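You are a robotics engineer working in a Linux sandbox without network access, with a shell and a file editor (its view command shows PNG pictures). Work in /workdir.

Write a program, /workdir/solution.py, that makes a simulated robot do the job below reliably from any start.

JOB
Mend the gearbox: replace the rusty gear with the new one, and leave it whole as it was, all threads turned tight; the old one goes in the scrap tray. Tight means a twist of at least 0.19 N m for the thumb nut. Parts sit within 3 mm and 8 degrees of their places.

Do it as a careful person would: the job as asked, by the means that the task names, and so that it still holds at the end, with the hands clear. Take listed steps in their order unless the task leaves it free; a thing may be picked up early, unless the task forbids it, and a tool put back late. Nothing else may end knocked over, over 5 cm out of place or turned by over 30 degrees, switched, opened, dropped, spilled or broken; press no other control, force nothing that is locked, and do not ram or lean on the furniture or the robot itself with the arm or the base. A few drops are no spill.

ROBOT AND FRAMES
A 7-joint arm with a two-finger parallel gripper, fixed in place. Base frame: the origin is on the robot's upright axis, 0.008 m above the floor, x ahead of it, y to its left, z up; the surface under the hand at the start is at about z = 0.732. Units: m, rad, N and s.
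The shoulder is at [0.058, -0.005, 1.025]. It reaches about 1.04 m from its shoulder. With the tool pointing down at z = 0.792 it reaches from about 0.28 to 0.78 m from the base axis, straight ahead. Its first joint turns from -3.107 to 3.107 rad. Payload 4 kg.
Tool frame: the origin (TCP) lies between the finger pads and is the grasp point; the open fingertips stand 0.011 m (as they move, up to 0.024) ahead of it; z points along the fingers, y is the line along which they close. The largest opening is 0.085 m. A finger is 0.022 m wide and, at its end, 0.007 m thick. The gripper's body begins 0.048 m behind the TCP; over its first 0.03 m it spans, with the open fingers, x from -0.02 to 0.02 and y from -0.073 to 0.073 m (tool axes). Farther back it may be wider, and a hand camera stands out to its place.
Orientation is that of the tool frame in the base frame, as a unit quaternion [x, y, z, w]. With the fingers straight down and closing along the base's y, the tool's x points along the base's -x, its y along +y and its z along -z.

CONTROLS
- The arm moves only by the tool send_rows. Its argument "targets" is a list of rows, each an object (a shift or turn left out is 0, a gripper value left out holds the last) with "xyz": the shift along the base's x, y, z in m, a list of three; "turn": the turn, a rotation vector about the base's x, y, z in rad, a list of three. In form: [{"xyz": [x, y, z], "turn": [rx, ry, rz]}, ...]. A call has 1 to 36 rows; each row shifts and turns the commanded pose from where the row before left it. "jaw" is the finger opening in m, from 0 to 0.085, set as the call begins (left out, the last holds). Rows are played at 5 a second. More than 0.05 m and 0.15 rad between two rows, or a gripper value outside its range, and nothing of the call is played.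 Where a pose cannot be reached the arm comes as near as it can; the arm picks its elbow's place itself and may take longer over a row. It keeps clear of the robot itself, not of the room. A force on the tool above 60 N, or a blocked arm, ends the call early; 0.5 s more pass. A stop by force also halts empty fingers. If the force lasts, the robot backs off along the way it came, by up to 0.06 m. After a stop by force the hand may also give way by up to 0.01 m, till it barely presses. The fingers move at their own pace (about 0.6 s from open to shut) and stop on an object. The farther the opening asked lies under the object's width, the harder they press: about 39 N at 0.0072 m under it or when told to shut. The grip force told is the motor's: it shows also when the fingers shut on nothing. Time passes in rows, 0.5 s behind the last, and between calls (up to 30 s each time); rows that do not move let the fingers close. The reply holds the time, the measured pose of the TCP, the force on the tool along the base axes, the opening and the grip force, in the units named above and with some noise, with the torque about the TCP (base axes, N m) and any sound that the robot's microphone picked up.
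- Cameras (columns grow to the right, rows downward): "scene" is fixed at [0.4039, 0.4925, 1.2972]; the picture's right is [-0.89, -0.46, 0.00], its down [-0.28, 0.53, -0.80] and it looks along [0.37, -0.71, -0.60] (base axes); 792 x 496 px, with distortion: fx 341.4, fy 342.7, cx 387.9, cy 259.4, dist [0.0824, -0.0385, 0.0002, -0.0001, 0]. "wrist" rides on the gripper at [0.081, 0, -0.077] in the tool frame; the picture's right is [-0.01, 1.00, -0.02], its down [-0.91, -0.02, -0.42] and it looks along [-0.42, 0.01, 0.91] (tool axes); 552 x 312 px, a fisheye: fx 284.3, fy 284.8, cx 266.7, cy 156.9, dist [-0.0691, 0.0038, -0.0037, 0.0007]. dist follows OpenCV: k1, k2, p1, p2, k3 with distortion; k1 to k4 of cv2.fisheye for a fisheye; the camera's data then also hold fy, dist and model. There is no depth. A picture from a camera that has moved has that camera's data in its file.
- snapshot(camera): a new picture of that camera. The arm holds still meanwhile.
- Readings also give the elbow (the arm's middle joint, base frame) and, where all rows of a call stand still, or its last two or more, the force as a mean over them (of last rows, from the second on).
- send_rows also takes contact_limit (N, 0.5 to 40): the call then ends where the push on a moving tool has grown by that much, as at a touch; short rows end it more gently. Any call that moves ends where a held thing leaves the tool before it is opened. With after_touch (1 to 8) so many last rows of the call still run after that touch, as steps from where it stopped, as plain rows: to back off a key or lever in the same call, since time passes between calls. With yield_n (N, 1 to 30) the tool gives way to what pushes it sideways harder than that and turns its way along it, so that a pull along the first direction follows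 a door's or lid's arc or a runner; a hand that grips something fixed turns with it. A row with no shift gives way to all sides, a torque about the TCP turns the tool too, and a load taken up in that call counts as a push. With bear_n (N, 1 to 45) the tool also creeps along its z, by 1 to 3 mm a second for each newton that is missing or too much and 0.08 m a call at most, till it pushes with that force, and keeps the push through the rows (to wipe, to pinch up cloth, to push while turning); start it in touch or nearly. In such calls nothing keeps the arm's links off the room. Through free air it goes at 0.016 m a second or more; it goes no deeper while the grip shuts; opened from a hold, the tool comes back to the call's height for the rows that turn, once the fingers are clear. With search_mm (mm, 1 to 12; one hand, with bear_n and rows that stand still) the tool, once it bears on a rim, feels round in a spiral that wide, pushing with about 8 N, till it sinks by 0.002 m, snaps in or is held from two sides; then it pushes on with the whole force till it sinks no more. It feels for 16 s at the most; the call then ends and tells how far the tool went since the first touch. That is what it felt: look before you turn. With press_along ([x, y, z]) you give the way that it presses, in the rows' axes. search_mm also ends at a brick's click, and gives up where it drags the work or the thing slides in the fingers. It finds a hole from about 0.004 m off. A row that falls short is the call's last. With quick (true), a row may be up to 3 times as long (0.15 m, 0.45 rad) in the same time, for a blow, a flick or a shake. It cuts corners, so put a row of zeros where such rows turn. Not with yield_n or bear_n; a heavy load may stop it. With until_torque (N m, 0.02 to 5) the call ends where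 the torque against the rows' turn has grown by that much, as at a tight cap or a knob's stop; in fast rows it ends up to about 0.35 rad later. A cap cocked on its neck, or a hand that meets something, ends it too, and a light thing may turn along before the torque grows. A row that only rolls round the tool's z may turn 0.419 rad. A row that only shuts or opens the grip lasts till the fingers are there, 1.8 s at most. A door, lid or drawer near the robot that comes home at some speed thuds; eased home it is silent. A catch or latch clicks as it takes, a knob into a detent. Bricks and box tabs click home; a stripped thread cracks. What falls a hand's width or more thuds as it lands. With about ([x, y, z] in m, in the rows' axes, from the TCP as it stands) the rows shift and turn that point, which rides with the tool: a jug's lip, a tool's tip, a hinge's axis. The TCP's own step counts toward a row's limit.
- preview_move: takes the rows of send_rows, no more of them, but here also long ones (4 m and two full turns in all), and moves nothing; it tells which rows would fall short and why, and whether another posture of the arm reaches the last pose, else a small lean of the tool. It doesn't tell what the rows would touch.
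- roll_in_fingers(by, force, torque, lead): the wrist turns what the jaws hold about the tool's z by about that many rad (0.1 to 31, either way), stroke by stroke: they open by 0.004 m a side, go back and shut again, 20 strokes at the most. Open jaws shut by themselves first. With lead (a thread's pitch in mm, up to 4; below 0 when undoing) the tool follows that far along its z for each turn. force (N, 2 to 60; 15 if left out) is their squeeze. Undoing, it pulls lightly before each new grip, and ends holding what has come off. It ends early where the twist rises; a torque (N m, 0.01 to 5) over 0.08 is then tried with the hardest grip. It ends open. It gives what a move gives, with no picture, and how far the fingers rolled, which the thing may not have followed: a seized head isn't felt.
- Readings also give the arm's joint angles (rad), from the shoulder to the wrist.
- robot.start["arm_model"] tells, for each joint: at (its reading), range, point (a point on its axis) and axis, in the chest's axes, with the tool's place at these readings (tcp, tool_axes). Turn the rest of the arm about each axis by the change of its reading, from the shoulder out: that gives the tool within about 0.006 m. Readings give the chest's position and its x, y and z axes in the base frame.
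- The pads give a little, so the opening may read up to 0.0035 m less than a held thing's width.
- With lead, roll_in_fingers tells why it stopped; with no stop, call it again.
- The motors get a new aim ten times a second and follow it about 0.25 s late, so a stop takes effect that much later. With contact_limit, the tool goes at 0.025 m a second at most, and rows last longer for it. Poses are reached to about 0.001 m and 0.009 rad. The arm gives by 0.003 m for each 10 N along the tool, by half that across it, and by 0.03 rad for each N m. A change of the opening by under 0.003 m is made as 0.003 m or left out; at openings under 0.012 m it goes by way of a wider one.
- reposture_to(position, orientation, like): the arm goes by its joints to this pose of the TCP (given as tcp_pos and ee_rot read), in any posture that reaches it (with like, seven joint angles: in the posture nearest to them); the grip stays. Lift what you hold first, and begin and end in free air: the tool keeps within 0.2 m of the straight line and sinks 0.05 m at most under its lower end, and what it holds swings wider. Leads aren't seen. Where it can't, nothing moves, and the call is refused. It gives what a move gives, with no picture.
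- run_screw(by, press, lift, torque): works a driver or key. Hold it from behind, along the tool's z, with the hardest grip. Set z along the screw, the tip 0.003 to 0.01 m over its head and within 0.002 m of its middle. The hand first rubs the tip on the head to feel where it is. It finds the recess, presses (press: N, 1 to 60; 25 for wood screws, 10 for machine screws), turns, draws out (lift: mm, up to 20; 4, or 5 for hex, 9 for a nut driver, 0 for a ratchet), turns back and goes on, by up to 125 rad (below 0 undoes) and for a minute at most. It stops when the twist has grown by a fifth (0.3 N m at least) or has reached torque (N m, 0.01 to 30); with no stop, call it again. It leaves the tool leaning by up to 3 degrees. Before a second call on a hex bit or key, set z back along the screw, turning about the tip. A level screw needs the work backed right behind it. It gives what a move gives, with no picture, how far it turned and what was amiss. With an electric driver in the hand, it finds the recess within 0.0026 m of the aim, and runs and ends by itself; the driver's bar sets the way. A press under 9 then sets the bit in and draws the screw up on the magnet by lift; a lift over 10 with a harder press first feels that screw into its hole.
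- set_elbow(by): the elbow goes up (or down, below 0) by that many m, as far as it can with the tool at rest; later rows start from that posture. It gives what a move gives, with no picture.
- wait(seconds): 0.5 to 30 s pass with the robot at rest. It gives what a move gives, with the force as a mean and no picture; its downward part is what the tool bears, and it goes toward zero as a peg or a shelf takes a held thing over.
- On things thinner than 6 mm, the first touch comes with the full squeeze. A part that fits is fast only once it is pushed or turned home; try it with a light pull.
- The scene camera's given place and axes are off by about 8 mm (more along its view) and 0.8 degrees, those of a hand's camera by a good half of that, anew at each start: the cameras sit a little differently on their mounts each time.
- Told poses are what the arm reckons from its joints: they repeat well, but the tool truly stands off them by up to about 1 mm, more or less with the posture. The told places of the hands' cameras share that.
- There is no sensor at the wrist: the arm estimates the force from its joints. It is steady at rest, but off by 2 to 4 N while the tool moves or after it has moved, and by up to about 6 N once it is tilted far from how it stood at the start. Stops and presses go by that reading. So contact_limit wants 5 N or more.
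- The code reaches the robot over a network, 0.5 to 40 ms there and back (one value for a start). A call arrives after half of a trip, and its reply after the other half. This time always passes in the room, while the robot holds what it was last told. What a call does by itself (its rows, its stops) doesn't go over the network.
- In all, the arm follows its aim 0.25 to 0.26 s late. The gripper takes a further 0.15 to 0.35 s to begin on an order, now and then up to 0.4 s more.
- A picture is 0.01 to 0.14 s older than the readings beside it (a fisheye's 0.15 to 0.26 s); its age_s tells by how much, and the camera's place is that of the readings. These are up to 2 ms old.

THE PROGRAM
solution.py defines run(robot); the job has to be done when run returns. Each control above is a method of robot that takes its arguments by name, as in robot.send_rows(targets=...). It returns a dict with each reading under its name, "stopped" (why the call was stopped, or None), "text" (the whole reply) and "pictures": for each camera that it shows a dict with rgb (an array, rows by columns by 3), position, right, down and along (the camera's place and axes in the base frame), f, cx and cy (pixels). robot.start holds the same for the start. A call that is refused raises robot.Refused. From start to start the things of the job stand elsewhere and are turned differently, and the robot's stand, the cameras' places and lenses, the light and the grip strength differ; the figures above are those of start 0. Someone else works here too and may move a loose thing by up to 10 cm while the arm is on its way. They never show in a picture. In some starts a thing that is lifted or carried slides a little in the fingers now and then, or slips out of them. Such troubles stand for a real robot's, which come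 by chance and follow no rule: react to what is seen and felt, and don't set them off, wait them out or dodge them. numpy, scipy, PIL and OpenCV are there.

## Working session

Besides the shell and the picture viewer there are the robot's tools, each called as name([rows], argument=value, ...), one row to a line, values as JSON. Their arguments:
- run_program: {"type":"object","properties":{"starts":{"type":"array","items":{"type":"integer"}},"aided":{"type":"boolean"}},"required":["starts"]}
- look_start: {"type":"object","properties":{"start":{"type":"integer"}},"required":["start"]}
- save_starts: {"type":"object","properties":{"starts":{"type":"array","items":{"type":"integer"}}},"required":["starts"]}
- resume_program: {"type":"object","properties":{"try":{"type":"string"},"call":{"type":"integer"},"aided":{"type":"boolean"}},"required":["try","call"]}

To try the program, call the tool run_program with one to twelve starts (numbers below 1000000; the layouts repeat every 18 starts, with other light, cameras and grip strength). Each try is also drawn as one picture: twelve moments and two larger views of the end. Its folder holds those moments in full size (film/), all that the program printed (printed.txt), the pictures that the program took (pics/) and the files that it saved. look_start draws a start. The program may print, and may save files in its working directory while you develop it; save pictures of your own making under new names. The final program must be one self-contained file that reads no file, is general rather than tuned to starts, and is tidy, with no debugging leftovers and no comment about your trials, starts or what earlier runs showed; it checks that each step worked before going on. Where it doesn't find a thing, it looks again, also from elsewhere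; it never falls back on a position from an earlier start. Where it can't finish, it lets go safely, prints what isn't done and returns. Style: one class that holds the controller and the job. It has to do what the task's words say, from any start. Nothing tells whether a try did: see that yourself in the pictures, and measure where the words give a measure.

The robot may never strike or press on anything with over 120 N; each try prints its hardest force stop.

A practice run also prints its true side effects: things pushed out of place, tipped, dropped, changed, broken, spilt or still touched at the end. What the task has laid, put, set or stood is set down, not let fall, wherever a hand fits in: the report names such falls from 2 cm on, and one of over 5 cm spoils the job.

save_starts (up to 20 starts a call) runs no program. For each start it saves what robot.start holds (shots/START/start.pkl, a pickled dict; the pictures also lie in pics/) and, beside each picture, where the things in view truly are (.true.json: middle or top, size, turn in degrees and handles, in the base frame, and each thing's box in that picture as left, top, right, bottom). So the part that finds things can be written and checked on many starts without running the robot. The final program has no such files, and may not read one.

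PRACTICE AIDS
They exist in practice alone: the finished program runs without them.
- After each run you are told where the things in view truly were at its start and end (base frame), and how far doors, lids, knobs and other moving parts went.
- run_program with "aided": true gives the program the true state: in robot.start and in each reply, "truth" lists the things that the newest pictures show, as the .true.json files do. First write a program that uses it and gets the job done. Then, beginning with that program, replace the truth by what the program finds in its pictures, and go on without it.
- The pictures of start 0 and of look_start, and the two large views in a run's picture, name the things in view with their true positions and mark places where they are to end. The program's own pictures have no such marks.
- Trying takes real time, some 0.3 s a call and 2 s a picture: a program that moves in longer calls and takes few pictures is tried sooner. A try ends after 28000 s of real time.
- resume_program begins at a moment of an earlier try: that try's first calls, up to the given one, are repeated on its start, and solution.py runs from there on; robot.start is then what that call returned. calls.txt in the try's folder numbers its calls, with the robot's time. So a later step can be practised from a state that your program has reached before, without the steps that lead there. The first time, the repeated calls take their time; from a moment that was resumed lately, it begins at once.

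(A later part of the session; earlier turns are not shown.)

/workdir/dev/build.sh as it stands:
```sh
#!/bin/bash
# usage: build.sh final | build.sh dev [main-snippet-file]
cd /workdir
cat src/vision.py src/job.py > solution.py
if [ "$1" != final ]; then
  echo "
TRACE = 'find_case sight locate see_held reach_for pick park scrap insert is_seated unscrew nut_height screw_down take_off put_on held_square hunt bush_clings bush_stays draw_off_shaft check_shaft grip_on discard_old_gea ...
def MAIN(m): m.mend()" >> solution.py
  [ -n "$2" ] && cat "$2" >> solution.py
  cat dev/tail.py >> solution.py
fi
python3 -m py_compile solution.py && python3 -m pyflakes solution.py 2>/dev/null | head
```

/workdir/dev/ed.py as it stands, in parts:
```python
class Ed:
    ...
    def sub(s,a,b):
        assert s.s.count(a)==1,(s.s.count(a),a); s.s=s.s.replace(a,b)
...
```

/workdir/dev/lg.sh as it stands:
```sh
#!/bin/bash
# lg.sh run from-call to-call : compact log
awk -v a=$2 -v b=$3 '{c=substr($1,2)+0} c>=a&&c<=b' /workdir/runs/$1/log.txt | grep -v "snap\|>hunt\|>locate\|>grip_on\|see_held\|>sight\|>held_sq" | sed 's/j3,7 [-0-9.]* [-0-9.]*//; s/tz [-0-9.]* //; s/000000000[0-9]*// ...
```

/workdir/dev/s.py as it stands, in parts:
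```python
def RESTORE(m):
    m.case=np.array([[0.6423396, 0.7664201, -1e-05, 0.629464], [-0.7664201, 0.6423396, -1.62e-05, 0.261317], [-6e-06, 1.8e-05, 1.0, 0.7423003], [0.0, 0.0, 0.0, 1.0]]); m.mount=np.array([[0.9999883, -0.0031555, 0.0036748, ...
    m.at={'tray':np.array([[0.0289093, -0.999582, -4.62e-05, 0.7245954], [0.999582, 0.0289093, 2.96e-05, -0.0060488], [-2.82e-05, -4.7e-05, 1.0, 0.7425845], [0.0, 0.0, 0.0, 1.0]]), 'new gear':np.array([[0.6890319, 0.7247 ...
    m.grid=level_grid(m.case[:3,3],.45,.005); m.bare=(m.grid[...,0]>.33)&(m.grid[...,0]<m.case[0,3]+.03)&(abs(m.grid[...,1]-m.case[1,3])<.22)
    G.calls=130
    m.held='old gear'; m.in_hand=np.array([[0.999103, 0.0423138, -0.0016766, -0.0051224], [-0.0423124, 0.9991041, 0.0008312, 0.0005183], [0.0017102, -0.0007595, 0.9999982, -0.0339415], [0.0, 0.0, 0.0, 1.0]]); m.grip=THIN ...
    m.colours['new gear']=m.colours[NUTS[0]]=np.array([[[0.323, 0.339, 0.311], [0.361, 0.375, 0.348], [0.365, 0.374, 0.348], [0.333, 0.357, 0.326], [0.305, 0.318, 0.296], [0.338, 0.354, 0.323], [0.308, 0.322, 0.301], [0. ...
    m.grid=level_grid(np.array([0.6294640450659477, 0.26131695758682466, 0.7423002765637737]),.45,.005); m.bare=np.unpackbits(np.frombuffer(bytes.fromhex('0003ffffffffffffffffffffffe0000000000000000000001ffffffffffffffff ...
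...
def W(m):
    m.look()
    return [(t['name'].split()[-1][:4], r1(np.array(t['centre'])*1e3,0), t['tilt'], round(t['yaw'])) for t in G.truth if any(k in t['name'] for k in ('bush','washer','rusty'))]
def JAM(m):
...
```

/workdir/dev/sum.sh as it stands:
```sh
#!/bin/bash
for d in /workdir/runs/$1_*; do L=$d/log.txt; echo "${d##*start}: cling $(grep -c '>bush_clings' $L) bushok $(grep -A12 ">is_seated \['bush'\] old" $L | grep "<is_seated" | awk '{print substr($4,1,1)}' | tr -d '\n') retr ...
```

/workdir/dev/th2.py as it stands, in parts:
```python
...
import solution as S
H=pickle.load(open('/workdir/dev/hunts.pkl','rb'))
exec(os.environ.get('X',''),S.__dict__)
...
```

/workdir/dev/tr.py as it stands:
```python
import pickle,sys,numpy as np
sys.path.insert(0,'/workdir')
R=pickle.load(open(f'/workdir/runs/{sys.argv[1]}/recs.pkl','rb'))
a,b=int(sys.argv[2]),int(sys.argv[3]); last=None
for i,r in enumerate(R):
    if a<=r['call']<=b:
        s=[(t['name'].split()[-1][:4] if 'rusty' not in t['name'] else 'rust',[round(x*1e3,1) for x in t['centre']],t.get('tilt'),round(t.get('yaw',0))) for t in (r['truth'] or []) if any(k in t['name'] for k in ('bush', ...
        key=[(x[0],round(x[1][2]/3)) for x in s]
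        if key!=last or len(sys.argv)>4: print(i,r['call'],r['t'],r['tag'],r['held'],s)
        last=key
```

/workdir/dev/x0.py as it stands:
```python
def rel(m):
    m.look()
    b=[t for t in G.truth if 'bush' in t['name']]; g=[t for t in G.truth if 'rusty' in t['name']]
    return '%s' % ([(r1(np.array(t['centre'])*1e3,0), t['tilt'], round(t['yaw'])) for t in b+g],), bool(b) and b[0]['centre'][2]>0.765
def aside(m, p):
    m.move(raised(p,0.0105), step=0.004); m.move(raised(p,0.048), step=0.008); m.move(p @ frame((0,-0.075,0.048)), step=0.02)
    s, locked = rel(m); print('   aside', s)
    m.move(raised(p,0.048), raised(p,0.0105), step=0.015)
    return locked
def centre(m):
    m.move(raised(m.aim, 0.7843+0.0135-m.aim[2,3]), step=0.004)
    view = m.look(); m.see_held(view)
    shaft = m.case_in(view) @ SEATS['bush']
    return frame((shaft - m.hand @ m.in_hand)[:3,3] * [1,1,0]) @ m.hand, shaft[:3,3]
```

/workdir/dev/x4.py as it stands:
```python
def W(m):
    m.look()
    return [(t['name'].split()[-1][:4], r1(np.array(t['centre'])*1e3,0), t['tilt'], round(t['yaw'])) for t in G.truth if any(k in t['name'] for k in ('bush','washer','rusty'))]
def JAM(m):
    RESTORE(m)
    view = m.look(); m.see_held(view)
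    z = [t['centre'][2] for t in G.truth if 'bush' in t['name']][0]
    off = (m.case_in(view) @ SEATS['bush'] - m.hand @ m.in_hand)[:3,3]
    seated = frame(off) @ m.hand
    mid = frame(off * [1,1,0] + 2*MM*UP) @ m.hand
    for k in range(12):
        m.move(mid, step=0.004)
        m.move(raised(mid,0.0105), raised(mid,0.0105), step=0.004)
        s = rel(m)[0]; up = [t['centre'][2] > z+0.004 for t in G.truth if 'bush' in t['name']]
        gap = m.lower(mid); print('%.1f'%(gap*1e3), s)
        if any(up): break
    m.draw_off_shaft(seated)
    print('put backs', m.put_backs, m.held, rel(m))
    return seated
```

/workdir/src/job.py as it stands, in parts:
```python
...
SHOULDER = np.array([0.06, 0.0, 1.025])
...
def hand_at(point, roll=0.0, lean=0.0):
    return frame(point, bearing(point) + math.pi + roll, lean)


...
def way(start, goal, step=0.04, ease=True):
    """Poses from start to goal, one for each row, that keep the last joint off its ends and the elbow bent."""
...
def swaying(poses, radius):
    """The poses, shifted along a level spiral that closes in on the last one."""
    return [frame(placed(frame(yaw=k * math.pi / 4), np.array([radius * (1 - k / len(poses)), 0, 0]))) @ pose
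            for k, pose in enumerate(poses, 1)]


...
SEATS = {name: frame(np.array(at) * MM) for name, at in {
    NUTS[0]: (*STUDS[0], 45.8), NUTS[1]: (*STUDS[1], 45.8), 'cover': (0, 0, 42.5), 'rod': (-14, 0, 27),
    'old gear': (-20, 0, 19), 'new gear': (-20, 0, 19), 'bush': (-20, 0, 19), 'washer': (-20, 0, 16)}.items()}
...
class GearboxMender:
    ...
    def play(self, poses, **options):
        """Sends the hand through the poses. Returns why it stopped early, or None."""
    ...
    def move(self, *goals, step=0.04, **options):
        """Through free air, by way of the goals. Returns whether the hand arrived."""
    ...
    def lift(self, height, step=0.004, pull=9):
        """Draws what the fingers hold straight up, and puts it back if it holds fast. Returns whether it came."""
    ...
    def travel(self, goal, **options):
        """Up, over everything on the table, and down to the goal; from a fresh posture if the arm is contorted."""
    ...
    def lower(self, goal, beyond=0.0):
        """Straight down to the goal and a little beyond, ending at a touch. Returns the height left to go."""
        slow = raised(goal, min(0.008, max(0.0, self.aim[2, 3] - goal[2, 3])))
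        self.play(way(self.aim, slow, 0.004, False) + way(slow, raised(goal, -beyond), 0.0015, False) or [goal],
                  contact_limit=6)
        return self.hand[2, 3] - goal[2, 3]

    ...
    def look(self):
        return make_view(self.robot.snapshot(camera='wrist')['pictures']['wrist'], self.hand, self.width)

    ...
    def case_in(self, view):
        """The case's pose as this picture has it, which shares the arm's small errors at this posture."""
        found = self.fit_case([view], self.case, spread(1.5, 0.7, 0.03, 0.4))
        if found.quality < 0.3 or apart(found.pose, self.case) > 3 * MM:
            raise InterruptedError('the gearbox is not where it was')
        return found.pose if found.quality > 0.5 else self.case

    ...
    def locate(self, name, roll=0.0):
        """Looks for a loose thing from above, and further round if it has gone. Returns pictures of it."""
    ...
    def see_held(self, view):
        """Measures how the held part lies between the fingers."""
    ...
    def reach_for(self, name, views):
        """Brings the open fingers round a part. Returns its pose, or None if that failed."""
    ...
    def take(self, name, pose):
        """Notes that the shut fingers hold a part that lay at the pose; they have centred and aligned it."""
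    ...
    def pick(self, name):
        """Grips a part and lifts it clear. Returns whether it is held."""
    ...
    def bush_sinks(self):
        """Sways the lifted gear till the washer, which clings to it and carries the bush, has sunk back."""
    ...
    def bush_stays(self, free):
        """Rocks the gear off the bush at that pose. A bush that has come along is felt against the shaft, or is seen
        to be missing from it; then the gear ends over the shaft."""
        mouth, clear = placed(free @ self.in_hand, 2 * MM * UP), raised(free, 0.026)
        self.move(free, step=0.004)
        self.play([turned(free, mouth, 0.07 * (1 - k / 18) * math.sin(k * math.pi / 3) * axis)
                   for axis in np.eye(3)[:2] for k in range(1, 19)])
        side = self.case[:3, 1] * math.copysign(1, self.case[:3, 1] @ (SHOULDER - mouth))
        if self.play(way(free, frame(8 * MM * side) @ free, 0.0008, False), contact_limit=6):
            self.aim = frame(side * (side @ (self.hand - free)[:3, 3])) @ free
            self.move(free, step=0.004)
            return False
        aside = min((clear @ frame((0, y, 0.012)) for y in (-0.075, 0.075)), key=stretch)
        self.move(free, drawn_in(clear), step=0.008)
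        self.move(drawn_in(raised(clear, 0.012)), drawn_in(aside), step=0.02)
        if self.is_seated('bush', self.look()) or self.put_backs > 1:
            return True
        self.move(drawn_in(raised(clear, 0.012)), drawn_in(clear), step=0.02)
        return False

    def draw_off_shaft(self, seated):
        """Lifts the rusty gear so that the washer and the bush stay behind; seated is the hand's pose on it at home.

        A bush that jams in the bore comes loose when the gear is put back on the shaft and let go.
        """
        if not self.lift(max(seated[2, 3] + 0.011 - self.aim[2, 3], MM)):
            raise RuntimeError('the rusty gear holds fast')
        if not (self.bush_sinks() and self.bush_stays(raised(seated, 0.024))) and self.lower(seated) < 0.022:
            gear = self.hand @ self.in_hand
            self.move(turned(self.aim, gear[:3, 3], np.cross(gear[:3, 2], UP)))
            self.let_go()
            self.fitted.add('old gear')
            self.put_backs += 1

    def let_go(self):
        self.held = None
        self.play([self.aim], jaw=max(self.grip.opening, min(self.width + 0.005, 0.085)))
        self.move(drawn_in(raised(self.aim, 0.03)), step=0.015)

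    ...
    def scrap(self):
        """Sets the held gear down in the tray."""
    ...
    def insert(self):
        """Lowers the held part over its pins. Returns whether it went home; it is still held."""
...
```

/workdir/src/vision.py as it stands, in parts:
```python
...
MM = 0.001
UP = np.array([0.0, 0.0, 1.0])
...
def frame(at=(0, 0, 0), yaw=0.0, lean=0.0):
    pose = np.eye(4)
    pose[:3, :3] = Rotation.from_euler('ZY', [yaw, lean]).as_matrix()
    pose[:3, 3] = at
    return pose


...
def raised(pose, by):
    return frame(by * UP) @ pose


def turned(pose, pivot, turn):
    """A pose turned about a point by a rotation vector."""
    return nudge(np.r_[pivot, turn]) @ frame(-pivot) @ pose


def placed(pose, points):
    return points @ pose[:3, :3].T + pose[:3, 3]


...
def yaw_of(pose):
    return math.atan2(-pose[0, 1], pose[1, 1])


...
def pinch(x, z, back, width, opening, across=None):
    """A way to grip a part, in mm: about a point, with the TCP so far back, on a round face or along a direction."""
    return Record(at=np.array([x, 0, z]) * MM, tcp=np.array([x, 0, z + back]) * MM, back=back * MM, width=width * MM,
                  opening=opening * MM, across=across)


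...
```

```bash
cd /workdir; for s in 174 158 164; do echo "== $s"; a=$(grep -m1 ">discard_old_gear\|>pick \['old gear'\]" runs/053_start$s/log.txt | sed 's/^\[\([0-9]*\).*/\1/'); python3 dev/tr.py 053_start$s $a $((a+32)) all | cut -c1-200 | head -12; dev/lg.sh 053_start$s $((a+3)) $((a+22)) 200 | grep "send\|!" | cut -c1-130; done
```

```text
== 174
24 121 376.5 take_off None []
25 123 383.2 reach_for None [('bush', [685.0, 270.0, 761.0], 0, -144), ('rust', [685.0, 270.0, 760.0], 0, -144)]
26 128 391.4 bush_clings old gear [('bush', [685.0, 270.0, 771.0], 1, -143), ('rust', [686.0, 269.0, 770.0], 0, -143)]
27 130 397.1 bush_clings old gear [('bush', [685.0, 270.0, 761.0], 0, -143), ('rust', [685.0, 269.0, 770.0], 0, -143)]
28 135 411.8 draw_off_shaft old gear [('wash', [685.0, 270.0, 750.0], 0, -144), ('bush', [641.0, 331.0, 805.0], 5, -143), ('rust', [642.0, 330.0, 820.0], 0, -143)]
29 141 429.9 draw_off_shaft old gear [('wash', [685.0, 270.0, 750.0], 0, -144), ('bush', [641.0, 331.0, 805.0], 8, -143), ('rust', [642.0, 330.0, 820.0], 0, -143)]
30 147 447.9 draw_off_shaft old gear [('wash', [685.0, 270.0, 750.0], 0, -144), ('bush', [641.0, 330.0, 806.0], 1, -142), ('rust', [642.0, 330.0, 820.0], 1, -143)]
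31 153 466.0 draw_off_shaft old gear [('wash', [685.0, 270.0, 750.0], 0, -144), ('bush', [641.0, 331.0, 806.0], 1, -142), ('rust', [642.0, 330.0, 821.0], 1, -143)]
124 send 5 p [681.5,266.0,805.6] e [0.1,-0.2,0.1] f [0.0,-0.6,1.6] w 0.0384 
125 send 10 {'cl': 6} p [681.6,266.5,785.7] e [0.2,0.3,0.2] f [1.5,0.5,1.7] w 0.0384 
126 send 1 {'jaw': 0.0} p [681.4,266.7,785.5] e [0.0,0.5,-0.0] f [1.1,0.6,0.7] w 0.0301 
127 send 6 {'cl': 9} p [681.4,266.4,795.7] e [0.0,0.2,0.4] f [0.2,1.0,-0.9] w 0.0301 
129 send 24 p [681.4,266.3,795.5] e [0.0,0.1,0.2] f [0.1,0.2,-0.4] w 0.0301 
131 send 7 p [681.6,266.7,809.3] e [0.2,0.5,1.0] f [-0.4,0.5,0.4] w 0.0301 
132 send 36 p [681.5,265.7,808.6] e [0.1,-0.5,0.3] f [1.4,0.5,2.5] w 0.0301 
133 send 7 p [681.2,266.0,834.3] e [-0.2,-0.2,-0.0] f [0.7,0.3,-1.6] w 0.0301 
134 send 11 p [637.6,326.8,845.7] e [0.3,-0.1,-0.6] f [1.0,-0.1,1.9] w 0.0301 
136 send 11 p [681.4,265.7,833.5] e [0.0,-0.5,-0.8] f [1.9,-0.7,2.0] w 0.0301 
137 send 11 {'cl': 6} p [681.9,266.2,807.4] e [0.5,-0.0,-0.9] f [-0.3,-0.6,1.2] w 0.0301 
138 send 36 p [681.6,265.8,808.2] e [0.2,-0.4,-0.1] f [1.4,-0.3,0.2] w 0.0301 
139 send 7 p [681.6,265.8,833.9] e [0.2,-0.4,-0.4] f [0.0,1.2,-1.2] w 0.0301 
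140 send 11 p [638.1,326.5,846.1] e [0.8,-0.4,-0.2] f [-1.9,-0.6,1.6] w 0.0301 
142 send 11 p [682.1,266.0,833.7] e [0.7,-0.2,-0.6] f [-0.1,-0.7,0.6] w 0.0301 
143 send 11 {'cl': 6} p [681.8,266.1,808.0] e [0.4,-0.1,-0.3] f [1.4,1.1,1.5] w 0.0301 
== 158
24 117 338.9 take_off None [('bush', [559.0, 84.0, 770.0], 0, -154), ('rust', [559.0, 83.0, 769.0], 0, -154)]
25 119 342.9 reach_for None [('bush', [559.0, 84.0, 770.0], 0, -154), ('rust', [559.0, 83.0, 769.0], 0, -154)]
26 124 350.7 bush_clings old gear [('bush', [559.0, 84.0, 779.0], 0, -154), ('rust', [559.0, 83.0, 779.0], 0, -153)]
27 126 356.3 bush_clings old gear [('bush', [559.0, 84.0, 779.0], 0, -153), ('rust', [559.0, 83.0, 780.0], 0, -153)]
28 128 361.9 bush_clings old gear [('bush', [559.0, 84.0, 779.0], 0, -153), ('rust', [559.0, 83.0, 780.0], 0, -153)]
29 130 367.5 bush_clings old gear [('bush', [559.0, 84.0, 779.0], 0, -153), ('rust', [559.0, 83.0, 780.0], 0, -153)]
30 132 373.2 bush_clings old gear [('bush', [559.0, 84.0, 770.0], 0, -153), ('rust', [559.0, 83.0, 780.0], 0, -153)]
31 137 387.7 draw_off_shaft old gear [('wash', [558.0, 84.0, 758.0], 0, -154), ('bush', [526.0, 150.0, 752.0], 52, -167), ('rust', [528.0, 151.0, 831.0], 0, -154)]
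32 143 405.6 draw_off_shaft old gear [('wash', [558.0, 84.0, 758.0], 0, -154), ('bush', [526.0, 150.0, 752.0], 52, -167), ('rust', [528.0, 151.0, 831.0], 0, -154)]
33 149 423.4 draw_off_shaft old gear [('wash', [558.0, 84.0, 758.0], 0, -154), ('bush', [526.0, 150.0, 752.0], 52, -167), ('rust', [527.0, 151.0, 830.0], 0, -154)]
120 send 5 p [552.8,78.7,812.3] e [0.0,-0.4,-0.1] f [-1.1,0.1,-0.1] w 0.0385 
121 send 9 {'cl': 6} p [552.7,79.3,792.4] e [-0.1,0.2,0.0] f [-1.6,0.6,0.4] w 0.0385 
122 send 1 {'jaw': 0.0} p [552.4,79.7,792.2] e [-0.4,0.6,-0.2] f [-2.3,1.7,0.2] w 0.0299 
123 send 6 {'cl': 9} p [552.7,79.5,803.0] e [-0.1,0.4,-0.2] f [-3.4,1.0,-2.4] w 0.0299 
125 send 24 p [552.6,79.5,803.3] e [-0.2,0.4,0.1] f [-3.0,0.7,-2.5] w 0.0299 
127 send 24 p [552.5,79.4,803.2] e [-0.3,0.3,0.0] f [-4.0,2.8,-1.7] w 0.0299 
129 send 24 p [552.6,79.4,803.2] e [-0.2,0.3,0.0] f [-3.9,2.8,-1.8] w 0.0299 
131 send 24 p [552.7,79.5,803.2] e [-0.1,0.4,0.0] f [-2.2,2.0,-0.7] w 0.0299 
133 send 7 p [552.8,78.9,816.1] e [0.0,-0.2,-0.1] f [-2.0,1.2,-2.5] w 0.0299 
134 send 36 p [552.8,79.1,815.7] e [0.0,0.0,-0.5] f [-2.7,1.5,-0.8] w 0.0299 
135 send 7 p [552.7,79.4,842.1] e [-0.1,0.3,-0.1] f [-1.2,0.1,-3.8] w 0.0299 
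136 send 11 p [521.9,147.5,854.4] e [0.7,0.4,0.2] f [-0.8,0.4,-1.6] w 0.0299 
138 send 11 p [553.0,79.1,842.0] e [0.2,0.0,-0.2] f [-2.5,-1.1,-1.8] w 0.0299 
139 send 11 {'cl': 6} p [553.1,79.4,816.2] e [0.3,0.3,0.0] f [-2.1,0.8,-1.7] w 0.0299 
== 164
24 118 363.2 take_off None [('bush', [684.0, 129.0, 761.0], 0, -61), ('rust', [684.0, 129.0, 760.0], 0, -61)]
25 120 367.3 reach_for None [('bush', [684.0, 129.0, 761.0], 0, -61), ('rust', [684.0, 129.0, 760.0], 0, -61)]
26 125 375.1 bush_clings old gear [('bush', [684.0, 129.0, 761.0], 0, -61), ('rust', [684.0, 130.0, 771.0], 0, -61)]
27 131 393.6 follow_case None [('bush', [685.0, 129.0, 761.0], 2, -62), ('rust', [686.0, 126.0, 775.0], 28, -62)]
28 133 397.8 follow_case None [('rust', [686.0, 126.0, 775.0], 28, -62)]
29 135 401.4 locate None [('rust', [686.0, 126.0, 775.0], 28, -62)]
30 137 405.5 hunt None [('bush', [685.0, 129.0, 761.0], 2, -62), ('rust', [686.0, 126.0, 775.0], 28, -62)]
31 139 412.4 hunt None [('rust', [686.0, 126.0, 775.0], 28, -62)]
32 141 427.2 reach_for None [('rust', [686.0, 126.0, 775.0], 28, -62)]
33 147 440.6 scrap old gear [('rust', [837.0, -70.0, 803.0], 5, -77)]
121 send 5 p [687.7,124.1,803.4] e [0.3,-0.1,0.0] f [-1.0,0.5,-1.1] w 0.0384 
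122 send 10 {'cl': 6} p [687.4,124.0,783.4] e [-0.0,-0.2,0.0] f [-0.3,1.7,-0.1] w 0.0384 
123 send 1 {'jaw': 0.0} p [687.6,124.1,783.6] e [0.2,-0.1,0.2] f [-0.9,1.9,-0.5] w 0.03 
124 send 6 {'cl': 9} p [687.3,124.5,794.9] e [-0.1,0.3,0.1] f [0.0,-1.0,-3.4] w 0.03 
126 send 7 p [687.0,124.0,808.3] e [-0.4,-0.2,0.5] f [-0.6,0.2,-4.1] w 0.03 
127 send 36 p [687.7,123.7,808.1] e [0.3,-0.5,0.3] f [-1.4,0.6,-2.1] w 0.03 
128 send 7 p [687.3,124.7,834.4] e [-0.1,0.5,0.6] f [-2.0,-0.4,-2.6] w 0.0 stopped in row 7: the held thing left the tool; the com
128 !draw_off_shaft InterruptedError('the old gear slipped out of the fingers')
128 !pick InterruptedError('the old gear slipped out of the fingers')
128 !discard_old_gear InterruptedError('the old gear slipped out of the fingers')
129 send 6 p [687.4,124.8,864.5] e [0.1,0.1,0.1] f [-0.2,-0.6,-2.5] w 0.0 
130 send 24 {'jaw': 0.085} p [693.4,112.1,920.9] e [-1.1,0.2,-0.4] f [-0.8,0.4,-1.2] w 0.0852 
132 send 18 {'jaw': 0.085} p [693.5,112.4,920.5] e [-1.0,0.5,-0.8] f [-1.2,0.9,-2.5] w 0.0852 
134 send 10 {'jaw': 0.085} p [683.4,129.9,880.6] e [-1.3,-0.5,-0.7] f [-0.1,-0.1,-0.4] w 0.0852 
136 send 18 p [685.6,130.6,891.5] e [0.9,0.2,0.2] f [-0.5,-0.3,-2.5] w 0.0852 
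138 send 32 p [685.5,130.1,891.5] e [0.8,-0.3,0.2] f [-1.4,-1.4,-1.8] w 0.0852 
140 send 10 {'jaw': 0.038} p [694.4,111.6,823.4] e [0.5,-0.3,-0.6] f [-0.6,0.1,-1.7] w 0.0384 
```

```bash
cd /workdir; for n in 046 047 048 049 050 053; do dev/sum.sh $n 2>/dev/null | cut -c1-30 | tr '\n' '|'; echo; done; grep -n "def draw_off_shaft" -A32 dev/job_051.py
```

```text
108: cling 3 bushok T retry 0 |89: cling 2 bushok T retry 3 h|90: cling 3 bushok T retry 0 h|91: cling 5 bushok T retry 1 h|92: cling 2 bushok T retry 4 h|93: cling 3 bushok T retry 2 h|94: cling 3 bushok T retry 0 h|95: cling 6 bushok T retry 2 h|96: cling 2 bushok T retry 0 h|97: cling 3 bushok T retry 1 h|98: cling 5 bushok T retry 1 h|99: cling 3 bushok T retry 0 h|
108: cling 5 bushok T retry 0 |112: cling 2 bushok T retry 0 |113: cling 1 bushok T retry 1 |114: cling 3 bushok T retry 4 |115: cling 3 bushok T retry 1 |116: cling 5 bushok T retry 1 |117: cling 4 bushok T retry 1 |118: cling 1 bushok T retry 1 |119: cling 3 bushok T retry 1 |120: cling 2 bushok T retry 1 |121: cling 3 bushok T retry 1 |122: cling 3 bushok T retry 2 |
115: cling 1 bushok T retry 1 |118: cling 2 bushok T retry 0 |123: cling 2 bushok T retry 1 |124: cling 4 bushok T retry 1 |125: cling 5 bushok T retry 2 |126: cling 3 bushok T retry 10|127: cling 2 bushok T retry 0 |128: cling 5 bushok T retry 4 |129: cling 5 bushok T retry 4 |130: cling 5 bushok T retry 0 |131: cling 3 bushok T retry 1 |132: cling 1 bushok T retry 0 |
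133: cling 2 bushok T retry 1 |134: cling 3 bushok T retry 1 |135: cling 7 bushok T retry 0 |136: cling 1 bushok T retry 0 |137: cling 2 bushok T retry 2 |138: cling 1 bushok T retry 11|139: cling 5 bushok T retry 1 |140: cling 6 bushok T retry 4 |141: cling 5 bushok T retry 1 |142: cling 3 bushok T retry 2 |143: cling 1 bushok T retry 1 |144: cling 1 bushok T retry 3 |
145: cling 3 bushok T retry 0 |146: cling 1 bushok T retry 1 |147: cling 7 bushok T retry 0 |148: cling 3 bushok T retry 0 |149: cling 3 bushok T retry 1 |150: cling 7 bushok T retry 0 |151: cling 6 bushok T retry 2 |152: cling 1 bushok T retry 2 |153: cling 3 bushok T retry 0 |154: cling 3 bushok T retry 2 |155: cling 4 bushok T retry 1 |156: cling 1 bushok T retry 1 |
157: cling 5 bushok T retry 2 |158: cling 5 bushok FFFFFF ret|159: cling 1 bushok T retry 2 |160: cling 1 bushok T retry 2 |161: cling 3 bushok T retry 1 |164: cling 1 bushok  retry 1 h|167: cling 3 bushok T retry 1 |168: cling 4 bushok T retry 6 |169: cling 5 bushok T retry 2 |173: cling 1 bushok T retry 3 |174: cling 2 bushok FFFFFF ret|200: cling 4 bushok T retry 1 |
579:    def draw_off_shaft(self, seated):
580-        """Lifts the rusty gear so that the washer and the bush stay behind; seated is the hand's pose on it at home.
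581-
582-        The washer clings to the gear for a while and carries the bush, so the gear is swayed till both sink back. The
583-        bush can also wedge in the end of the bore, from which rocking frees it while the shaft still guides it.
584-        """
585-        if not self.lift(seated[2, 3] + 0.011 - self.aim[2, 3]):
586-            raise RuntimeError('the rusty gear holds fast')
587-        lifted = self.aim
588-        for k, sway in enumerate(np.tile([0, 1, 0, 1.5], 9) * MM):
589-            if not self.bush_clings():
590-                break
591-            easing = min(k // 6, 3) * 0.5 * MM * np.array([math.cos(2.4 * k), math.sin(2.4 * k), 0])
592-            self.play(swaying([frame(easing) @ lifted] * 24, sway))
593-        else:
594-            raise RuntimeError('the bush sticks in the rusty gear')
595-        free, clear = raised(seated, 0.024), raised(seated, 0.05)
596-        aside = min((clear @ frame((0, y, 0.012)) for y in (-0.075, 0.075)), key=stretch)
597-        mouth = placed(free @ self.in_hand, 2 * MM * UP)
598-        self.move(free, step=0.004)
599-        for swing in (0.07, 0.08, 0.1, 0.08, 0.1, 0.12):
600-            self.play([turned(free, mouth, swing * (1 - k / 18) * math.sin(k * math.pi / 3) * axis)
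601-                       for axis in np.eye(3)[:2] for k in range(1, 19)])
602-            self.move(drawn_in(clear), step=0.008)
603-            self.move(drawn_in(raised(clear, 0.012)), drawn_in(aside), step=0.02)
604-            if self.is_seated('bush', self.look()):
605-                return
606-            self.move(drawn_in(raised(clear, 0.012)), drawn_in(clear), step=0.02)
607-            if self.lower(free) > 2 * MM:
608-                break
609-        self.move(drawn_in(clear), step=0.008)
610-
611-    def let_go(self):
```

```bash
cd /workdir; cat > dev/x6.py <<'EOF'
def MAIN(m):
    RESTORE(m)
    seated = frame([0.6814,0.2662,0.7843], yaw_of(m.hand))
    m.move(raised(seated,0.062), raised(seated,0.05), step=0.02)
    m.lower(raised(seated,0.024)); print(W(m))
    ok = m.bush_stays(raised(seated,0.024)); print('stays', ok, W(m))
    if ok: return
    print('touch', m.lower(raised(seated, 0.013)), W(m))
    gear = m.hand @ m.in_hand
    m.move(turned(m.aim, gear[:3, 3], np.cross(gear[:3, 2], UP)))
    m.let_go(); m.fitted.add('old gear'); print('let go', W(m))
    print(m.pick('old gear'), m.put_backs, W(m))
EOF
cat dev/r174b.py dev/c174.py dev/x0.py dev/x4.py dev/x6.py > dev/s.py; dev/build.sh dev dev/s.py
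```

```text
(no output)
```

resume_program(try="053_start174", call=135, aided=true)

```text
start 174: the program ran to its end; ended at 434 s after 10 calls; force stops 0; side effects: gb gear old is still touched; picture: runs/074_start174/film.png
truly, at the start (base frame, m): gear case middle [0.669, 0.258, 0.763], turned -144.0 degrees; gear middle [0.703, 0.494, 0.75], turned -126.0 degrees; drive pinion middle [0.715, 0.292, 0.772], turned -144.0 degrees; drive slider middle [0.616, 0.22, 0.759], turned -144.0 degrees; slider wiper middle [0.614, 0.219, 0.766], turned -144.0 degrees; gear case cover middle [0.673, 0.261, 0.784], turned -144.0 degrees; thumb nut middle [0.672, 0.322, 0.786], turned -144.0 degrees; thumb nut middle [0.666, 0.194, 0.786], turned -144.0 degrees; scrap tray top [0.762, -0.015, 0.736], turned -41.0 degrees
truly, at the end (base frame, m): gear case middle [0.669, 0.258, 0.763], turned -144.0 degrees; thrust washer middle [0.685, 0.27, 0.75], turned -144.0 degrees; gear bush middle [0.685, 0.27, 0.761], turned -141.0 degrees; gear middle [0.703, 0.494, 0.75], turned -126.0 degrees; drive pinion middle [0.715, 0.292, 0.772], turned -143.0 degrees; drive slider middle [0.616, 0.22, 0.759], turned -144.0 degrees; connecting rod middle [0.491, 0.164, 0.736], turned -146.0 degrees; slider wiper middle [0.614, 0.219, 0.766], turned -144.0 degrees; gear case cover middle [0.478, 0.327, 0.742], turned -129.0 degrees; thumb nut middle [0.589, 0.357, 0.74], turned 74.0 degrees; thumb nut middle [0.683, 0.113, 0.74], turned -37.0 degrees; rusty gear middle [0.641, 0.33, 0.82], turned -143.0 degrees; scrap tray top [0.762, -0.015, 0.736], turned -41.0 degrees; gear board middle [0.655, 0.515, 0.741], turned -101.0 degrees; gearbox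 leaflet middle [0.954, 0.291, 0.865], turned -78.0 degrees; scrap tray middle [0.762, -0.015, 0.745], turned -41.0 degrees
[('bush', [685.0, 270.0, 768.0], 1, -142), ('gear', [685.0, 270.0, 783.0], 1, -143)]
stays True [('wash', [685.0, 270.0, 750.0], 0, -144), ('bush', [685.0, 270.0, 761.0], 0, -141), ('gear', [641.0, 330.0, 820.0], 1, -143)]
sim 434.1 real 41 calls 145
```

```bash
cd /workdir; cat > dev/x6.py <<'EOF'
def MAIN(m):
    RESTORE(m)
    seated = frame([0.6814,0.2662,0.7843], yaw_of(m.hand))
    m.move(raised(seated,0.062), raised(seated,0.05), step=0.02)
    free = raised(seated,0.024)
    m.lower(free); print(W(m))
    side = m.case[:3, 1] * math.copysign(1, m.case[:3, 1] @ (SHOULDER - free[:3,3]))
    s = m.play(way(free, frame(8 * MM * side) @ free, 0.0008, False), contact_limit=6); print('side', s and s[:40], W(m))
    m.aim = frame(side * (side @ (m.hand - free)[:3, 3])) @ free
    m.move(free, step=0.004)
    print('touch', m.lower(raised(seated, 0.013)), W(m))
    gear = m.hand @ m.in_hand
    m.move(turned(m.aim, gear[:3, 3], np.cross(gear[:3, 2], UP)))
    m.let_go(); m.fitted.add('old gear'); print('let go', W(m))
    print(m.pick('old gear'), m.put_backs, W(m))
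EOF
cat dev/r174b.py dev/c174.py dev/x0.py dev/x4.py dev/x6.py > dev/s.py; dev/build.sh dev dev/s.py
```

```text
(no output)
```

resume_program(try="053_start174", call=135, aided=true)

```text
start 174: the program ran to its end; ended at 480 s after 34 calls; force stops 0; side effects: gb gear old is still touched; picture: runs/075_start174/film.png
truly, at the start (base frame, m): gear case middle [0.669, 0.258, 0.763], turned -144.0 degrees; gear middle [0.703, 0.494, 0.75], turned -126.0 degrees; drive pinion middle [0.715, 0.292, 0.772], turned -144.0 degrees; drive slider middle [0.616, 0.22, 0.759], turned -144.0 degrees; slider wiper middle [0.614, 0.219, 0.766], turned -144.0 degrees; gear case cover middle [0.673, 0.261, 0.784], turned -144.0 degrees; thumb nut middle [0.672, 0.322, 0.786], turned -144.0 degrees; thumb nut middle [0.666, 0.194, 0.786], turned -144.0 degrees; scrap tray top [0.762, -0.015, 0.736], turned -41.0 degrees
truly, at the end (base frame, m): gear case middle [0.669, 0.258, 0.763], turned -144.0 degrees; thrust washer middle [0.685, 0.27, 0.75], turned -148.0 degrees; gear bush middle [0.685, 0.27, 0.761], turned -143.0 degrees; gear middle [0.703, 0.494, 0.75], turned -126.0 degrees; drive pinion middle [0.715, 0.292, 0.772], turned -143.0 degrees; drive slider middle [0.616, 0.22, 0.759], turned -144.0 degrees; connecting rod middle [0.491, 0.164, 0.736], turned -146.0 degrees; slider wiper middle [0.614, 0.219, 0.766], turned -144.0 degrees; gear case cover middle [0.478, 0.327, 0.742], turned -129.0 degrees; thumb nut middle [0.589, 0.357, 0.74], turned 74.0 degrees; thumb nut middle [0.683, 0.113, 0.74], turned -37.0 degrees; rusty gear middle [0.642, 0.331, 0.821], turned -145.0 degrees; scrap tray top [0.762, -0.015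, 0.736], turned -41.0 degrees; gear board middle [0.655, 0.515, 0.741], turned -101.0 degrees; gearbox leaflet middle [0.954, 0.291, 0.865], turned -78.0 degrees; scrap tray middle [0.762, -0.015, 0.745], turned -41.0 degrees
[('bush', [685.0, 270.0, 768.0], 1, -142), ('gear', [685.0, 269.0, 783.0], 1, -143)]
side None [('gear', [684.0, 271.0, 783.0], 0, -144)]
touch 0.006000000000000005 [('gear', [684.0, 271.0, 778.0], 0, -143)]
let go [('bush', [685.0, 270.0, 761.0], 0, -144), ('gear', [685.0, 270.0, 760.0], 0, -145)]
True 0 [('wash', [685.0, 270.0, 750.0], 0, -148), ('bush', [685.0, 270.0, 761.0], 0, -143), ('gear', [642.0, 331.0, 821.0], 0, -145)]
sim 479.7 real 167 calls 169
```

```bash
cd /workdir; dev/lg.sh 075_start174 136 150 260 | cut -c1-250; grep "^\[14[01] " runs/075_start174/log.txt | cut -c1-600
```

```text
136 send 11 p [681.4,266.2,834.3] e [0.0,0.0,0.0] f [1.4,-0.3,0.9] w 0.0301 
137 send 11 {'cl': 6} p [681.5,266.5,808.2] e [0.1,0.3,-0.1] f [0.2,-1.2,2.2] w 0.0301 
139 send 11 {'cl': 6} p [680.0,268.4,808.8] e [3.3,-4.3,0.5] f [3.1,-6.1,1.4] w 0.0301 
141 send 5 p [680.0,268.3,808.8] e [-1.4,2.1,0.5] f [1.8,-4.9,1.7] w 0.0301 
142 send 8 {'cl': 6} p [680.4,268.2,803.3] e [-1.0,2.0,6.0] f [0.7,-0.9,2.9] w 0.0301 stopped in row 8: TOUCH
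144 send 5 p [680.4,268.2,803.3] e [-1.2,1.8,-0.1] f [1.7,-1.9,2.9] w 0.0301 
145 send 1 {'jaw': 0.038} p [679.9,269.2,803.5] e [-0.5,1.0,0.2] f [-1.0,0.8,3.2] w 0.0381 
146 send 6 p [679.9,268.5,833.1] e [-0.5,0.3,-0.2] f [1.4,0.5,-0.3] w 0.0381 
147 >pick ['old gear'] 
147 >reach_for ['old gear'] 
148 send 9 {'jaw': 0.038} p [680.3,266.9,812.2] e [-0.3,0.6,-0.1] f [2.3,-1.3,2.2] w 0.0381 
149 fit RUSTY 1 q 0.89 d [-0.5,0.0,-0.0,-0.0,-0.0,11.7] at [685.7,269.9,750.9]
150 send 5 p [679.7,266.9,804.1] e [-1.2,0.4,-0.3] f [0.5,-1.2,2.0] w 0.0381 
[140 420]   snap 1
[141 422]    send 5 {} p [680.0, 268.3, 808.8] aimerr [-1.4, 2.1, 0.5] f [1.8, -4.9, 1.7] tz -0.37 w 0.0301 j3,7 -0.269 0.11 
```

```bash
cd /workdir; cat > dev/x7.py <<'EOF'
def MAIN(m):
    seated = JAM(m)
    if m.held: return
    def grab():
        pose = m.reach_for('old gear', []); m.play([m.aim], jaw=0.0); m.take('old gear', pose)
        s = m.aim; m.lift(0.011); return s
    def stuck(tag):
        w = W(m); print(tag, m.reading['contact_force'], w)
        return any(x[0]=='bush' and x[1][2]>775 for x in w)
    seated = grab(); up = m.aim
    m.play(swaying([up]*24, MM)); m.play(swaying([up]*24, 1.5*MM))
    if not stuck('sway'): return
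    axis = (m.hand @ m.in_hand)[:3,3]
    m.play([turned(up, axis, 0.6*math.sin(k*math.pi/16)*UP) for k in range(1,33)])
    if not stuck('twist'): return
    m.play([raised(up, z*MM) for z in (8,8,-3,-3)*5]+[up], quick=True)
    if not stuck('shake'): return
    m.move(raised(seated,0.026), step=0.004); view = m.look(); m.see_held(view)
    off = (m.case_in(view) @ SEATS['bush'] - m.hand @ m.in_hand)[:3,3]; print('off', off)
    seated = frame(off) @ m.hand
    side = seated @ frame((0,0.0018,0))
    m.move(raised(side,0.024), step=0.004)
    for h in (18,15,12,10):
        print('left', m.lower(raised(side,h*MM))); stuck('h %d'%h)
    m.move(raised(side,0.024), step=0.004); stuck('up')
    m.move(raised(seated,0.024), step=0.004); stuck('centre')
EOF
cat dev/r167.py dev/c167.py dev/x0.py dev/x4.py dev/x7.py > dev/s.py; dev/build.sh dev dev/s.py
```

```text
(no output)
```

resume_program(try="053_start167", call=130, aided=true)

```text
start 167: the program ran to its end; ended at 459 s after 48 calls; force stops 0; side effects: gb gear old is still touched; picture: runs/076_start167/film.png
truly, at the start (base frame, m): gear case middle [0.629, 0.26, 0.772], turned -50.0 degrees; gear middle [0.685, 0.55, 0.76], turned -46.0 degrees; drive pinion middle [0.593, 0.304, 0.781], turned -50.0 degrees; drive slider middle [0.671, 0.211, 0.769], turned -50.0 degrees; gear case cover middle [0.626, 0.264, 0.793], turned -50.0 degrees; thumb nut middle [0.565, 0.259, 0.795], turned -50.0 degrees; thumb nut middle [0.693, 0.262, 0.795], turned -50.0 degrees; scrap tray top [0.724, -0.007, 0.746], turned -91.0 degrees; scrap tray middle [0.724, -0.007, 0.754], turned -91.0 degrees
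truly, at the end (base frame, m): gear case middle [0.629, 0.261, 0.772], turned -50.0 degrees; thrust washer middle [0.616, 0.276, 0.759], turned -47.0 degrees; gear bush middle [0.616, 0.275, 0.799], turned -50.0 degrees; gear middle [0.685, 0.55, 0.76], turned -46.0 degrees; drive pinion middle [0.593, 0.304, 0.781], turned -50.0 degrees; drive slider middle [0.671, 0.211, 0.769], turned -50.0 degrees; connecting rod middle [0.59, 0.075, 0.746], turned -67.0 degrees; slider wiper middle [0.672, 0.209, 0.776], turned -50.0 degrees; gear case cover middle [0.49, 0.428, 0.751], turned -29.0 degrees; thumb nut middle [0.54, 0.171, 0.749], turned 152.0 degrees; thumb nut middle [0.494, 0.227, 0.749], turned 169.0 degrees; rusty gear middle [0.616, 0.275, 0.794], turned -50.0 degrees; scrap tray top [0.724, -0.007, 0.746], turned -91.0 degrees; gear board middle [0.672, 0.541, 0.75], turned -75.0 degrees; scrap tray middle [0.724, -0.007, 0.754], turned -91.0 degrees; gearbox leaflet middle [0.944, 0.332, 0.875], turned -91.0 degrees
0.4 [([616.0, 275.0, 794.0], 0, -50)]
0.0 [([616.0, 276.0, 781.0], 0, -50), ([616.0, 276.0, 794.0], 0, -50)]
put backs 1 None ('[([616.0, 276.0, 771.0], 0, -50), ([616.0, 275.0, 770.0], 0, -50)]', True)
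sway [0.2, -0.6, -1.1] [('wash', [616.0, 276.0, 759.0], 0, -47), ('bush', [617.0, 276.0, 782.0], 0, -49), ('gear', [617.0, 276.0, 781.0], 0, -50)]
twist [0.0, -1.4, -1.0] [('wash', [616.0, 276.0, 759.0], 0, -47), ('bush', [616.0, 276.0, 782.0], 0, -49), ('gear', [617.0, 276.0, 781.0], 0, -50)]
shake [0.0, -1.0, -2.0] [('wash', [616.0, 276.0, 759.0], 0, -47), ('bush', [616.0, 276.0, 782.0], 1, -49), ('gear', [616.0, 276.0, 781.0], 0, -50)]
off [-0.00044768 -0.0001242  -0.02626855]
left 7.35234280867525e-05
h 18 [0.1, -2.0, 1.4] [('wash', [616.0, 276.0, 759.0], 0, -47), ('bush', [618.0, 277.0, 791.0], 5, -50), ('gear', [618.0, 277.0, 788.0], 0, -50)]
left 0.0008735234280867754
h 15 [0.6, -2.5, 1.6] [('wash', [616.0, 276.0, 759.0], 0, -47), ('bush', [618.0, 277.0, 791.0], 5, -50), ('gear', [618.0, 277.0, 786.0], 0, -50)]
left 0.0036735234280868
h 12 [-0.4, -3.1, 5.7] [('wash', [616.0, 276.0, 759.0], 0, -47), ('bush', [618.0, 277.0, 791.0], 5, -50), ('gear', [617.0, 277.0, 786.0], 0, -50)]
left 0.005373523428086724
h 10 [-2.7, -4.1, 9.1] [('wash', [616.0, 276.0, 759.0], 0, -47), ('bush', [617.0, 277.0, 791.0], 3, -50), ('gear', [617.0, 277.0, 786.0], 0, -50)]
up [0.0, -2.0, -1.9] [('wash', [616.0, 276.0, 759.0], 0, -47), ('bush', [617.0, 277.0, 799.0], 1, -50), ('gear', [618.0, 277.0, 794.0], 0, -50)]
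centre [-0.2, 0.4, -0.9] [('wash', [616.0, 276.0, 759.0], 0, -47), ('bush', [616.0, 275.0, 799.0], 1, -50), ('gear', [616.0, 275.0, 794.0], 0, -50)]
sim 458.8 real 196 calls 178
```

```bash
cd /workdir; cat > dev/x7.py <<'EOF'
def MAIN(m):
    seated = JAM(m)
    if m.held: return
    def grab():
        pose = m.reach_for('old gear', []); m.play([m.aim], jaw=0.0); m.take('old gear', pose)
        s = m.aim; m.lift(0.011); return s
    def stuck(tag):
        w = W(m); print(tag, m.reading['contact_force'], m.width, w)
        return any(x[0]=='bush' and x[1][2]>775 for x in w)
    seated = grab(); up = m.aim
    m.play(swaying([up]*24, MM)); m.play(swaying([up]*24, 1.5*MM))
    if not stuck('sway'): return
    m.move(raised(seated,0.026), step=0.004); view = m.look(); m.see_held(view)
    off = (m.case_in(view) @ SEATS['bush'] - m.hand @ m.in_hand)[:3,3]; print('off', off)
    seated = frame(off) @ m.hand
    side = seated @ frame((0,0.0013,0))
    m.move(raised(side,0.024), step=0.004)
    print('left', m.lower(raised(side,0.011))); stuck('pressed')
    m.move(raised(side,0.03), step=0.004)
    m.scrap(); stuck('scrapped')
    m.locate('old gear')
    m.grip = pinch(0, 19, 24, 12.4, 22)
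    gear = m.at['old gear']
    hand = hand_at(placed(gear, m.grip.tcp))
    m.travel(raised(hand, 0.02), jaw=0.022)
    print('gap', m.lower(hand, 0.005), m.reading['contact_force'])
    m.play([m.aim], jaw=0.0); stuck('shut')
    base = m.aim
    for k in range(5):
        m.play([raised(base, (k + i/12)*0.005) @ frame(yaw=0.25*math.sin(i*math.pi/6)) for i in range(1,13)])
        stuck(k)
EOF
cat dev/r167.py dev/c167.py dev/x0.py dev/x4.py dev/x7.py > dev/s.py; dev/build.sh dev dev/s.py
```

```text
(no output)
```

resume_program(try="053_start167", call=130, aided=true)

```text
start 167: the program ran to its end; ended at 483 s after 58 calls; force stops 0; side effects: none; picture: runs/077_start167/film.png
truly, at the start (base frame, m): gear case middle [0.629, 0.26, 0.772], turned -50.0 degrees; gear middle [0.685, 0.55, 0.76], turned -46.0 degrees; drive pinion middle [0.593, 0.304, 0.781], turned -50.0 degrees; drive slider middle [0.671, 0.211, 0.769], turned -50.0 degrees; gear case cover middle [0.626, 0.264, 0.793], turned -50.0 degrees; thumb nut middle [0.565, 0.259, 0.795], turned -50.0 degrees; thumb nut middle [0.693, 0.262, 0.795], turned -50.0 degrees; scrap tray top [0.724, -0.007, 0.746], turned -91.0 degrees; scrap tray middle [0.724, -0.007, 0.754], turned -91.0 degrees
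truly, at the end (base frame, m): gear case middle [0.629, 0.261, 0.772], turned -50.0 degrees; thrust washer middle [0.616, 0.276, 0.759], turned -47.0 degrees; gear bush middle [0.724, -0.007, 0.756], turned -69.0 degrees; gear middle [0.685, 0.55, 0.76], turned -46.0 degrees; drive pinion middle [0.593, 0.304, 0.781], turned -50.0 degrees; drive slider middle [0.671, 0.211, 0.769], turned -50.0 degrees; connecting rod middle [0.59, 0.075, 0.746], turned -67.0 degrees; slider wiper middle [0.672, 0.209, 0.776], turned -50.0 degrees; gear case cover middle [0.49, 0.428, 0.751], turned -29.0 degrees; thumb nut middle [0.54, 0.171, 0.749], turned 152.0 degrees; thumb nut middle [0.494, 0.227, 0.749], turned 169.0 degrees; rusty gear middle [0.724, -0.007, 0.755], turned -72.0 degrees; scrap tray top [0.724, -0.007, 0.746], turned -91.0 degrees; scrap tray middle [0.724, -0.007, 0.754], turned -91.0 degrees; green work t-shirt middle [0.853, -0.22, 0.802], its own corners (two of the hem, then the upper outer ends) [[0.881, -0.134, 0.749], [0.866, -0.175, 0.748], [0.803, -0.149, 0.765], [0.82, -0.142, 0.748]], the middle of its top edge [0.846, -0.239, 0.843], 10% lying open; small laundry basket middle [0.849, -0.227, 0.787], turned -86.0 degrees
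0.4 [([616.0, 275.0, 794.0], 0, -50)]
0.0 [([616.0, 276.0, 781.0], 0, -50), ([616.0, 276.0, 794.0], 0, -50)]
put backs 1 None ('[([616.0, 276.0, 771.0], 0, -50), ([616.0, 276.0, 770.0], 1, -50)]', True)
sway [0.2, -1.7, -1.6] 0.03 [('wash', [616.0, 276.0, 759.0], 0, -47), ('bush', [616.0, 276.0, 781.0], 1, -49), ('gear', [617.0, 277.0, 780.0], 1, -50)]
off [-0.00058352 -0.00079537 -0.02606921]
left 0.0002706054955734505
pressed [1.0, -1.3, -2.0] 0.03 [('wash', [616.0, 276.0, 759.0], 0, -47), ('bush', [617.0, 276.0, 783.0], 1, -48), ('gear', [617.0, 276.0, 781.0], 1, -50)]
scrapped [-0.7, -1.3, -1.6] 0.0384 [('wash', [616.0, 276.0, 759.0], 0, -47), ('bush', [723.0, -8.0, 757.0], 1, -74), ('gear', [724.0, -7.0, 755.0], 0, -76)]
gap 0.00018964736459847753 [-0.2, -1.7, 1.6]
shut [0.2, -2.5, 1.0] 0.0123 [('wash', [616.0, 276.0, 759.0], 0, -47), ('bush', [723.0, -8.0, 757.0], 1, -74), ('gear', [724.0, -8.0, 755.0], 1, -76)]
0 [-0.3, -2.1, 3.9] 0.0 [('wash', [616.0, 276.0, 759.0], 0, -47), ('gear', [724.0, -7.0, 755.0], 0, -72)]
1 [0.2, -0.9, -0.5] 0.0 [('wash', [616.0, 276.0, 759.0], 0, -47), ('bush', [724.0, -7.0, 756.0], 0, -69), ('gear', [724.0, -7.0, 755.0], 0, -72)]
2 [-0.2, -2.2, 0.0] 0.0 [('wash', [616.0, 276.0, 759.0], 0, -47), ('bush', [724.0, -7.0, 756.0], 0, -69), ('gear', [724.0, -7.0, 755.0], 0, -72)]
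3 [0.2, -1.2, 0.4] 0.0 [('wash', [616.0, 276.0, 759.0], 0, -47), ('bush', [724.0, -7.0, 756.0], 0, -69), ('gear', [724.0, -7.0, 755.0], 0, -72)]
4 [-0.3, -1.5, 1.0] 0.0 [('wash', [616.0, 276.0, 759.0], 0, -47), ('bush', [724.0, -7.0, 756.0], 0, -69), ('gear', [724.0, -7.0, 755.0], 0, -72)]
sim 483.4 real 196 calls 188
```

```bash
cd /workdir/dev; cat > /tmp/e.py <<'EOF'
import sys; sys.path.insert(0,'/workdir/dev')
from ed import Ed
with Ed('src/job.py') as e:
    e.sub("""        if self.play(way(free, frame(8 * MM * side) @ free, 0.0008, False), contact_limit=6):
            self.aim = frame(side * (side @ (self.hand - free)[:3, 3])) @ free
            self.move(free, step=0.004)
            return False
""", """        touched = self.play(way(free, frame(8 * MM * side) @ free, 0.0008, False), contact_limit=6)
        if touched or side @ (self.hand - free)[:3, 3] < 5 * MM:
            self.play(way(self.aim, free, 0.004) + swaying([free] * 24, 1.5 * MM))
            return False
""")
    e.sub("""        if not (self.bush_sinks() and self.bush_stays(raised(seated, 0.024))) and self.lower(seated) < 0.022:
""", """        sunk = self.bush_sinks()
        if not (sunk and self.bush_stays(raised(seated, 0.024))) and self.lower(raised(seated, sunk * 0.013)) < 0.009:
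""")
EOF
cat ed.py; python3 /tmp/e.py; cd ..; cat > dev/x7.py <<'EOF'
def MAIN(m):
    seated = JAM(m)
    if m.held: return
    def stuck(tag):
        w = W(m); print(tag, m.reading['contact_force'], m.width, w)
        return any(x[0]=='bush' and x[1][2]>775 for x in w)
    pose = m.reach_for('old gear', []); m.play([m.aim], jaw=0.0); m.take('old gear', pose)
    seated = m.aim; m.lift(0.011); up = m.aim
    for k in range(4):
        m.play(swaying([up]*24, MM)); m.play(swaying([up]*24, 1.5*MM))
        if not stuck('sway'): return
EOF
cat dev/r167.py dev/c167.py dev/x0.py dev/x4.py dev/x7.py > dev/s.py; dev/build.sh dev dev/s.py; grep -n "sunk" solution.py | head
```

```text
class Ed:
    def __init__(s,p): s.p='/workdir/'+p; s.s=open(s.p).read()
    def __enter__(s): return s
    def __exit__(s,t,*a):
        if t is None: open(s.p,'w').write(s.s)
    def sub(s,a,b):
        assert s.s.count(a)==1,(s.s.count(a),a); s.s=s.s.replace(a,b)
    def cut(s,a,b,new):
        i=s.s.index(a); j=s.s.index(b,i); s.s=s.s[:i]+new+s.s[j:]
514:    sunk = [core[:, 2] < table - MM] + [body.fills(placed(np.linalg.inv(where), core)) for body, where in others]
515:    return np.any(sunk, axis=0).mean() < 0.15
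535:        under, sunk = in_batches(support, poses).T
536:        poses[:, 2, 3] += np.where((random.random(count) < 0.6) | (sunk > 0) & (shift > 0.01), sunk, 0)
707:            sunk = ground(points) + 0.5 * MM - points[..., 2]
710:                sunk = np.maximum(sunk, part.summit(local) - local[..., 2])
713:                    + 0.5 * sunk.max(1).clip(0) / MM + 0.3 * (stretch(hands) - EASY_STRETCH).clip(0) / MM)
1166:        """Whether the bush's brass shows in the held gear's bore, on the side where a sunken bush is hidden."""
1179:        """Sways the lifted gear till the washer, which clings to it and carries the bush, has sunk back."""
1215:        sunk = self.bush_sinks()
```

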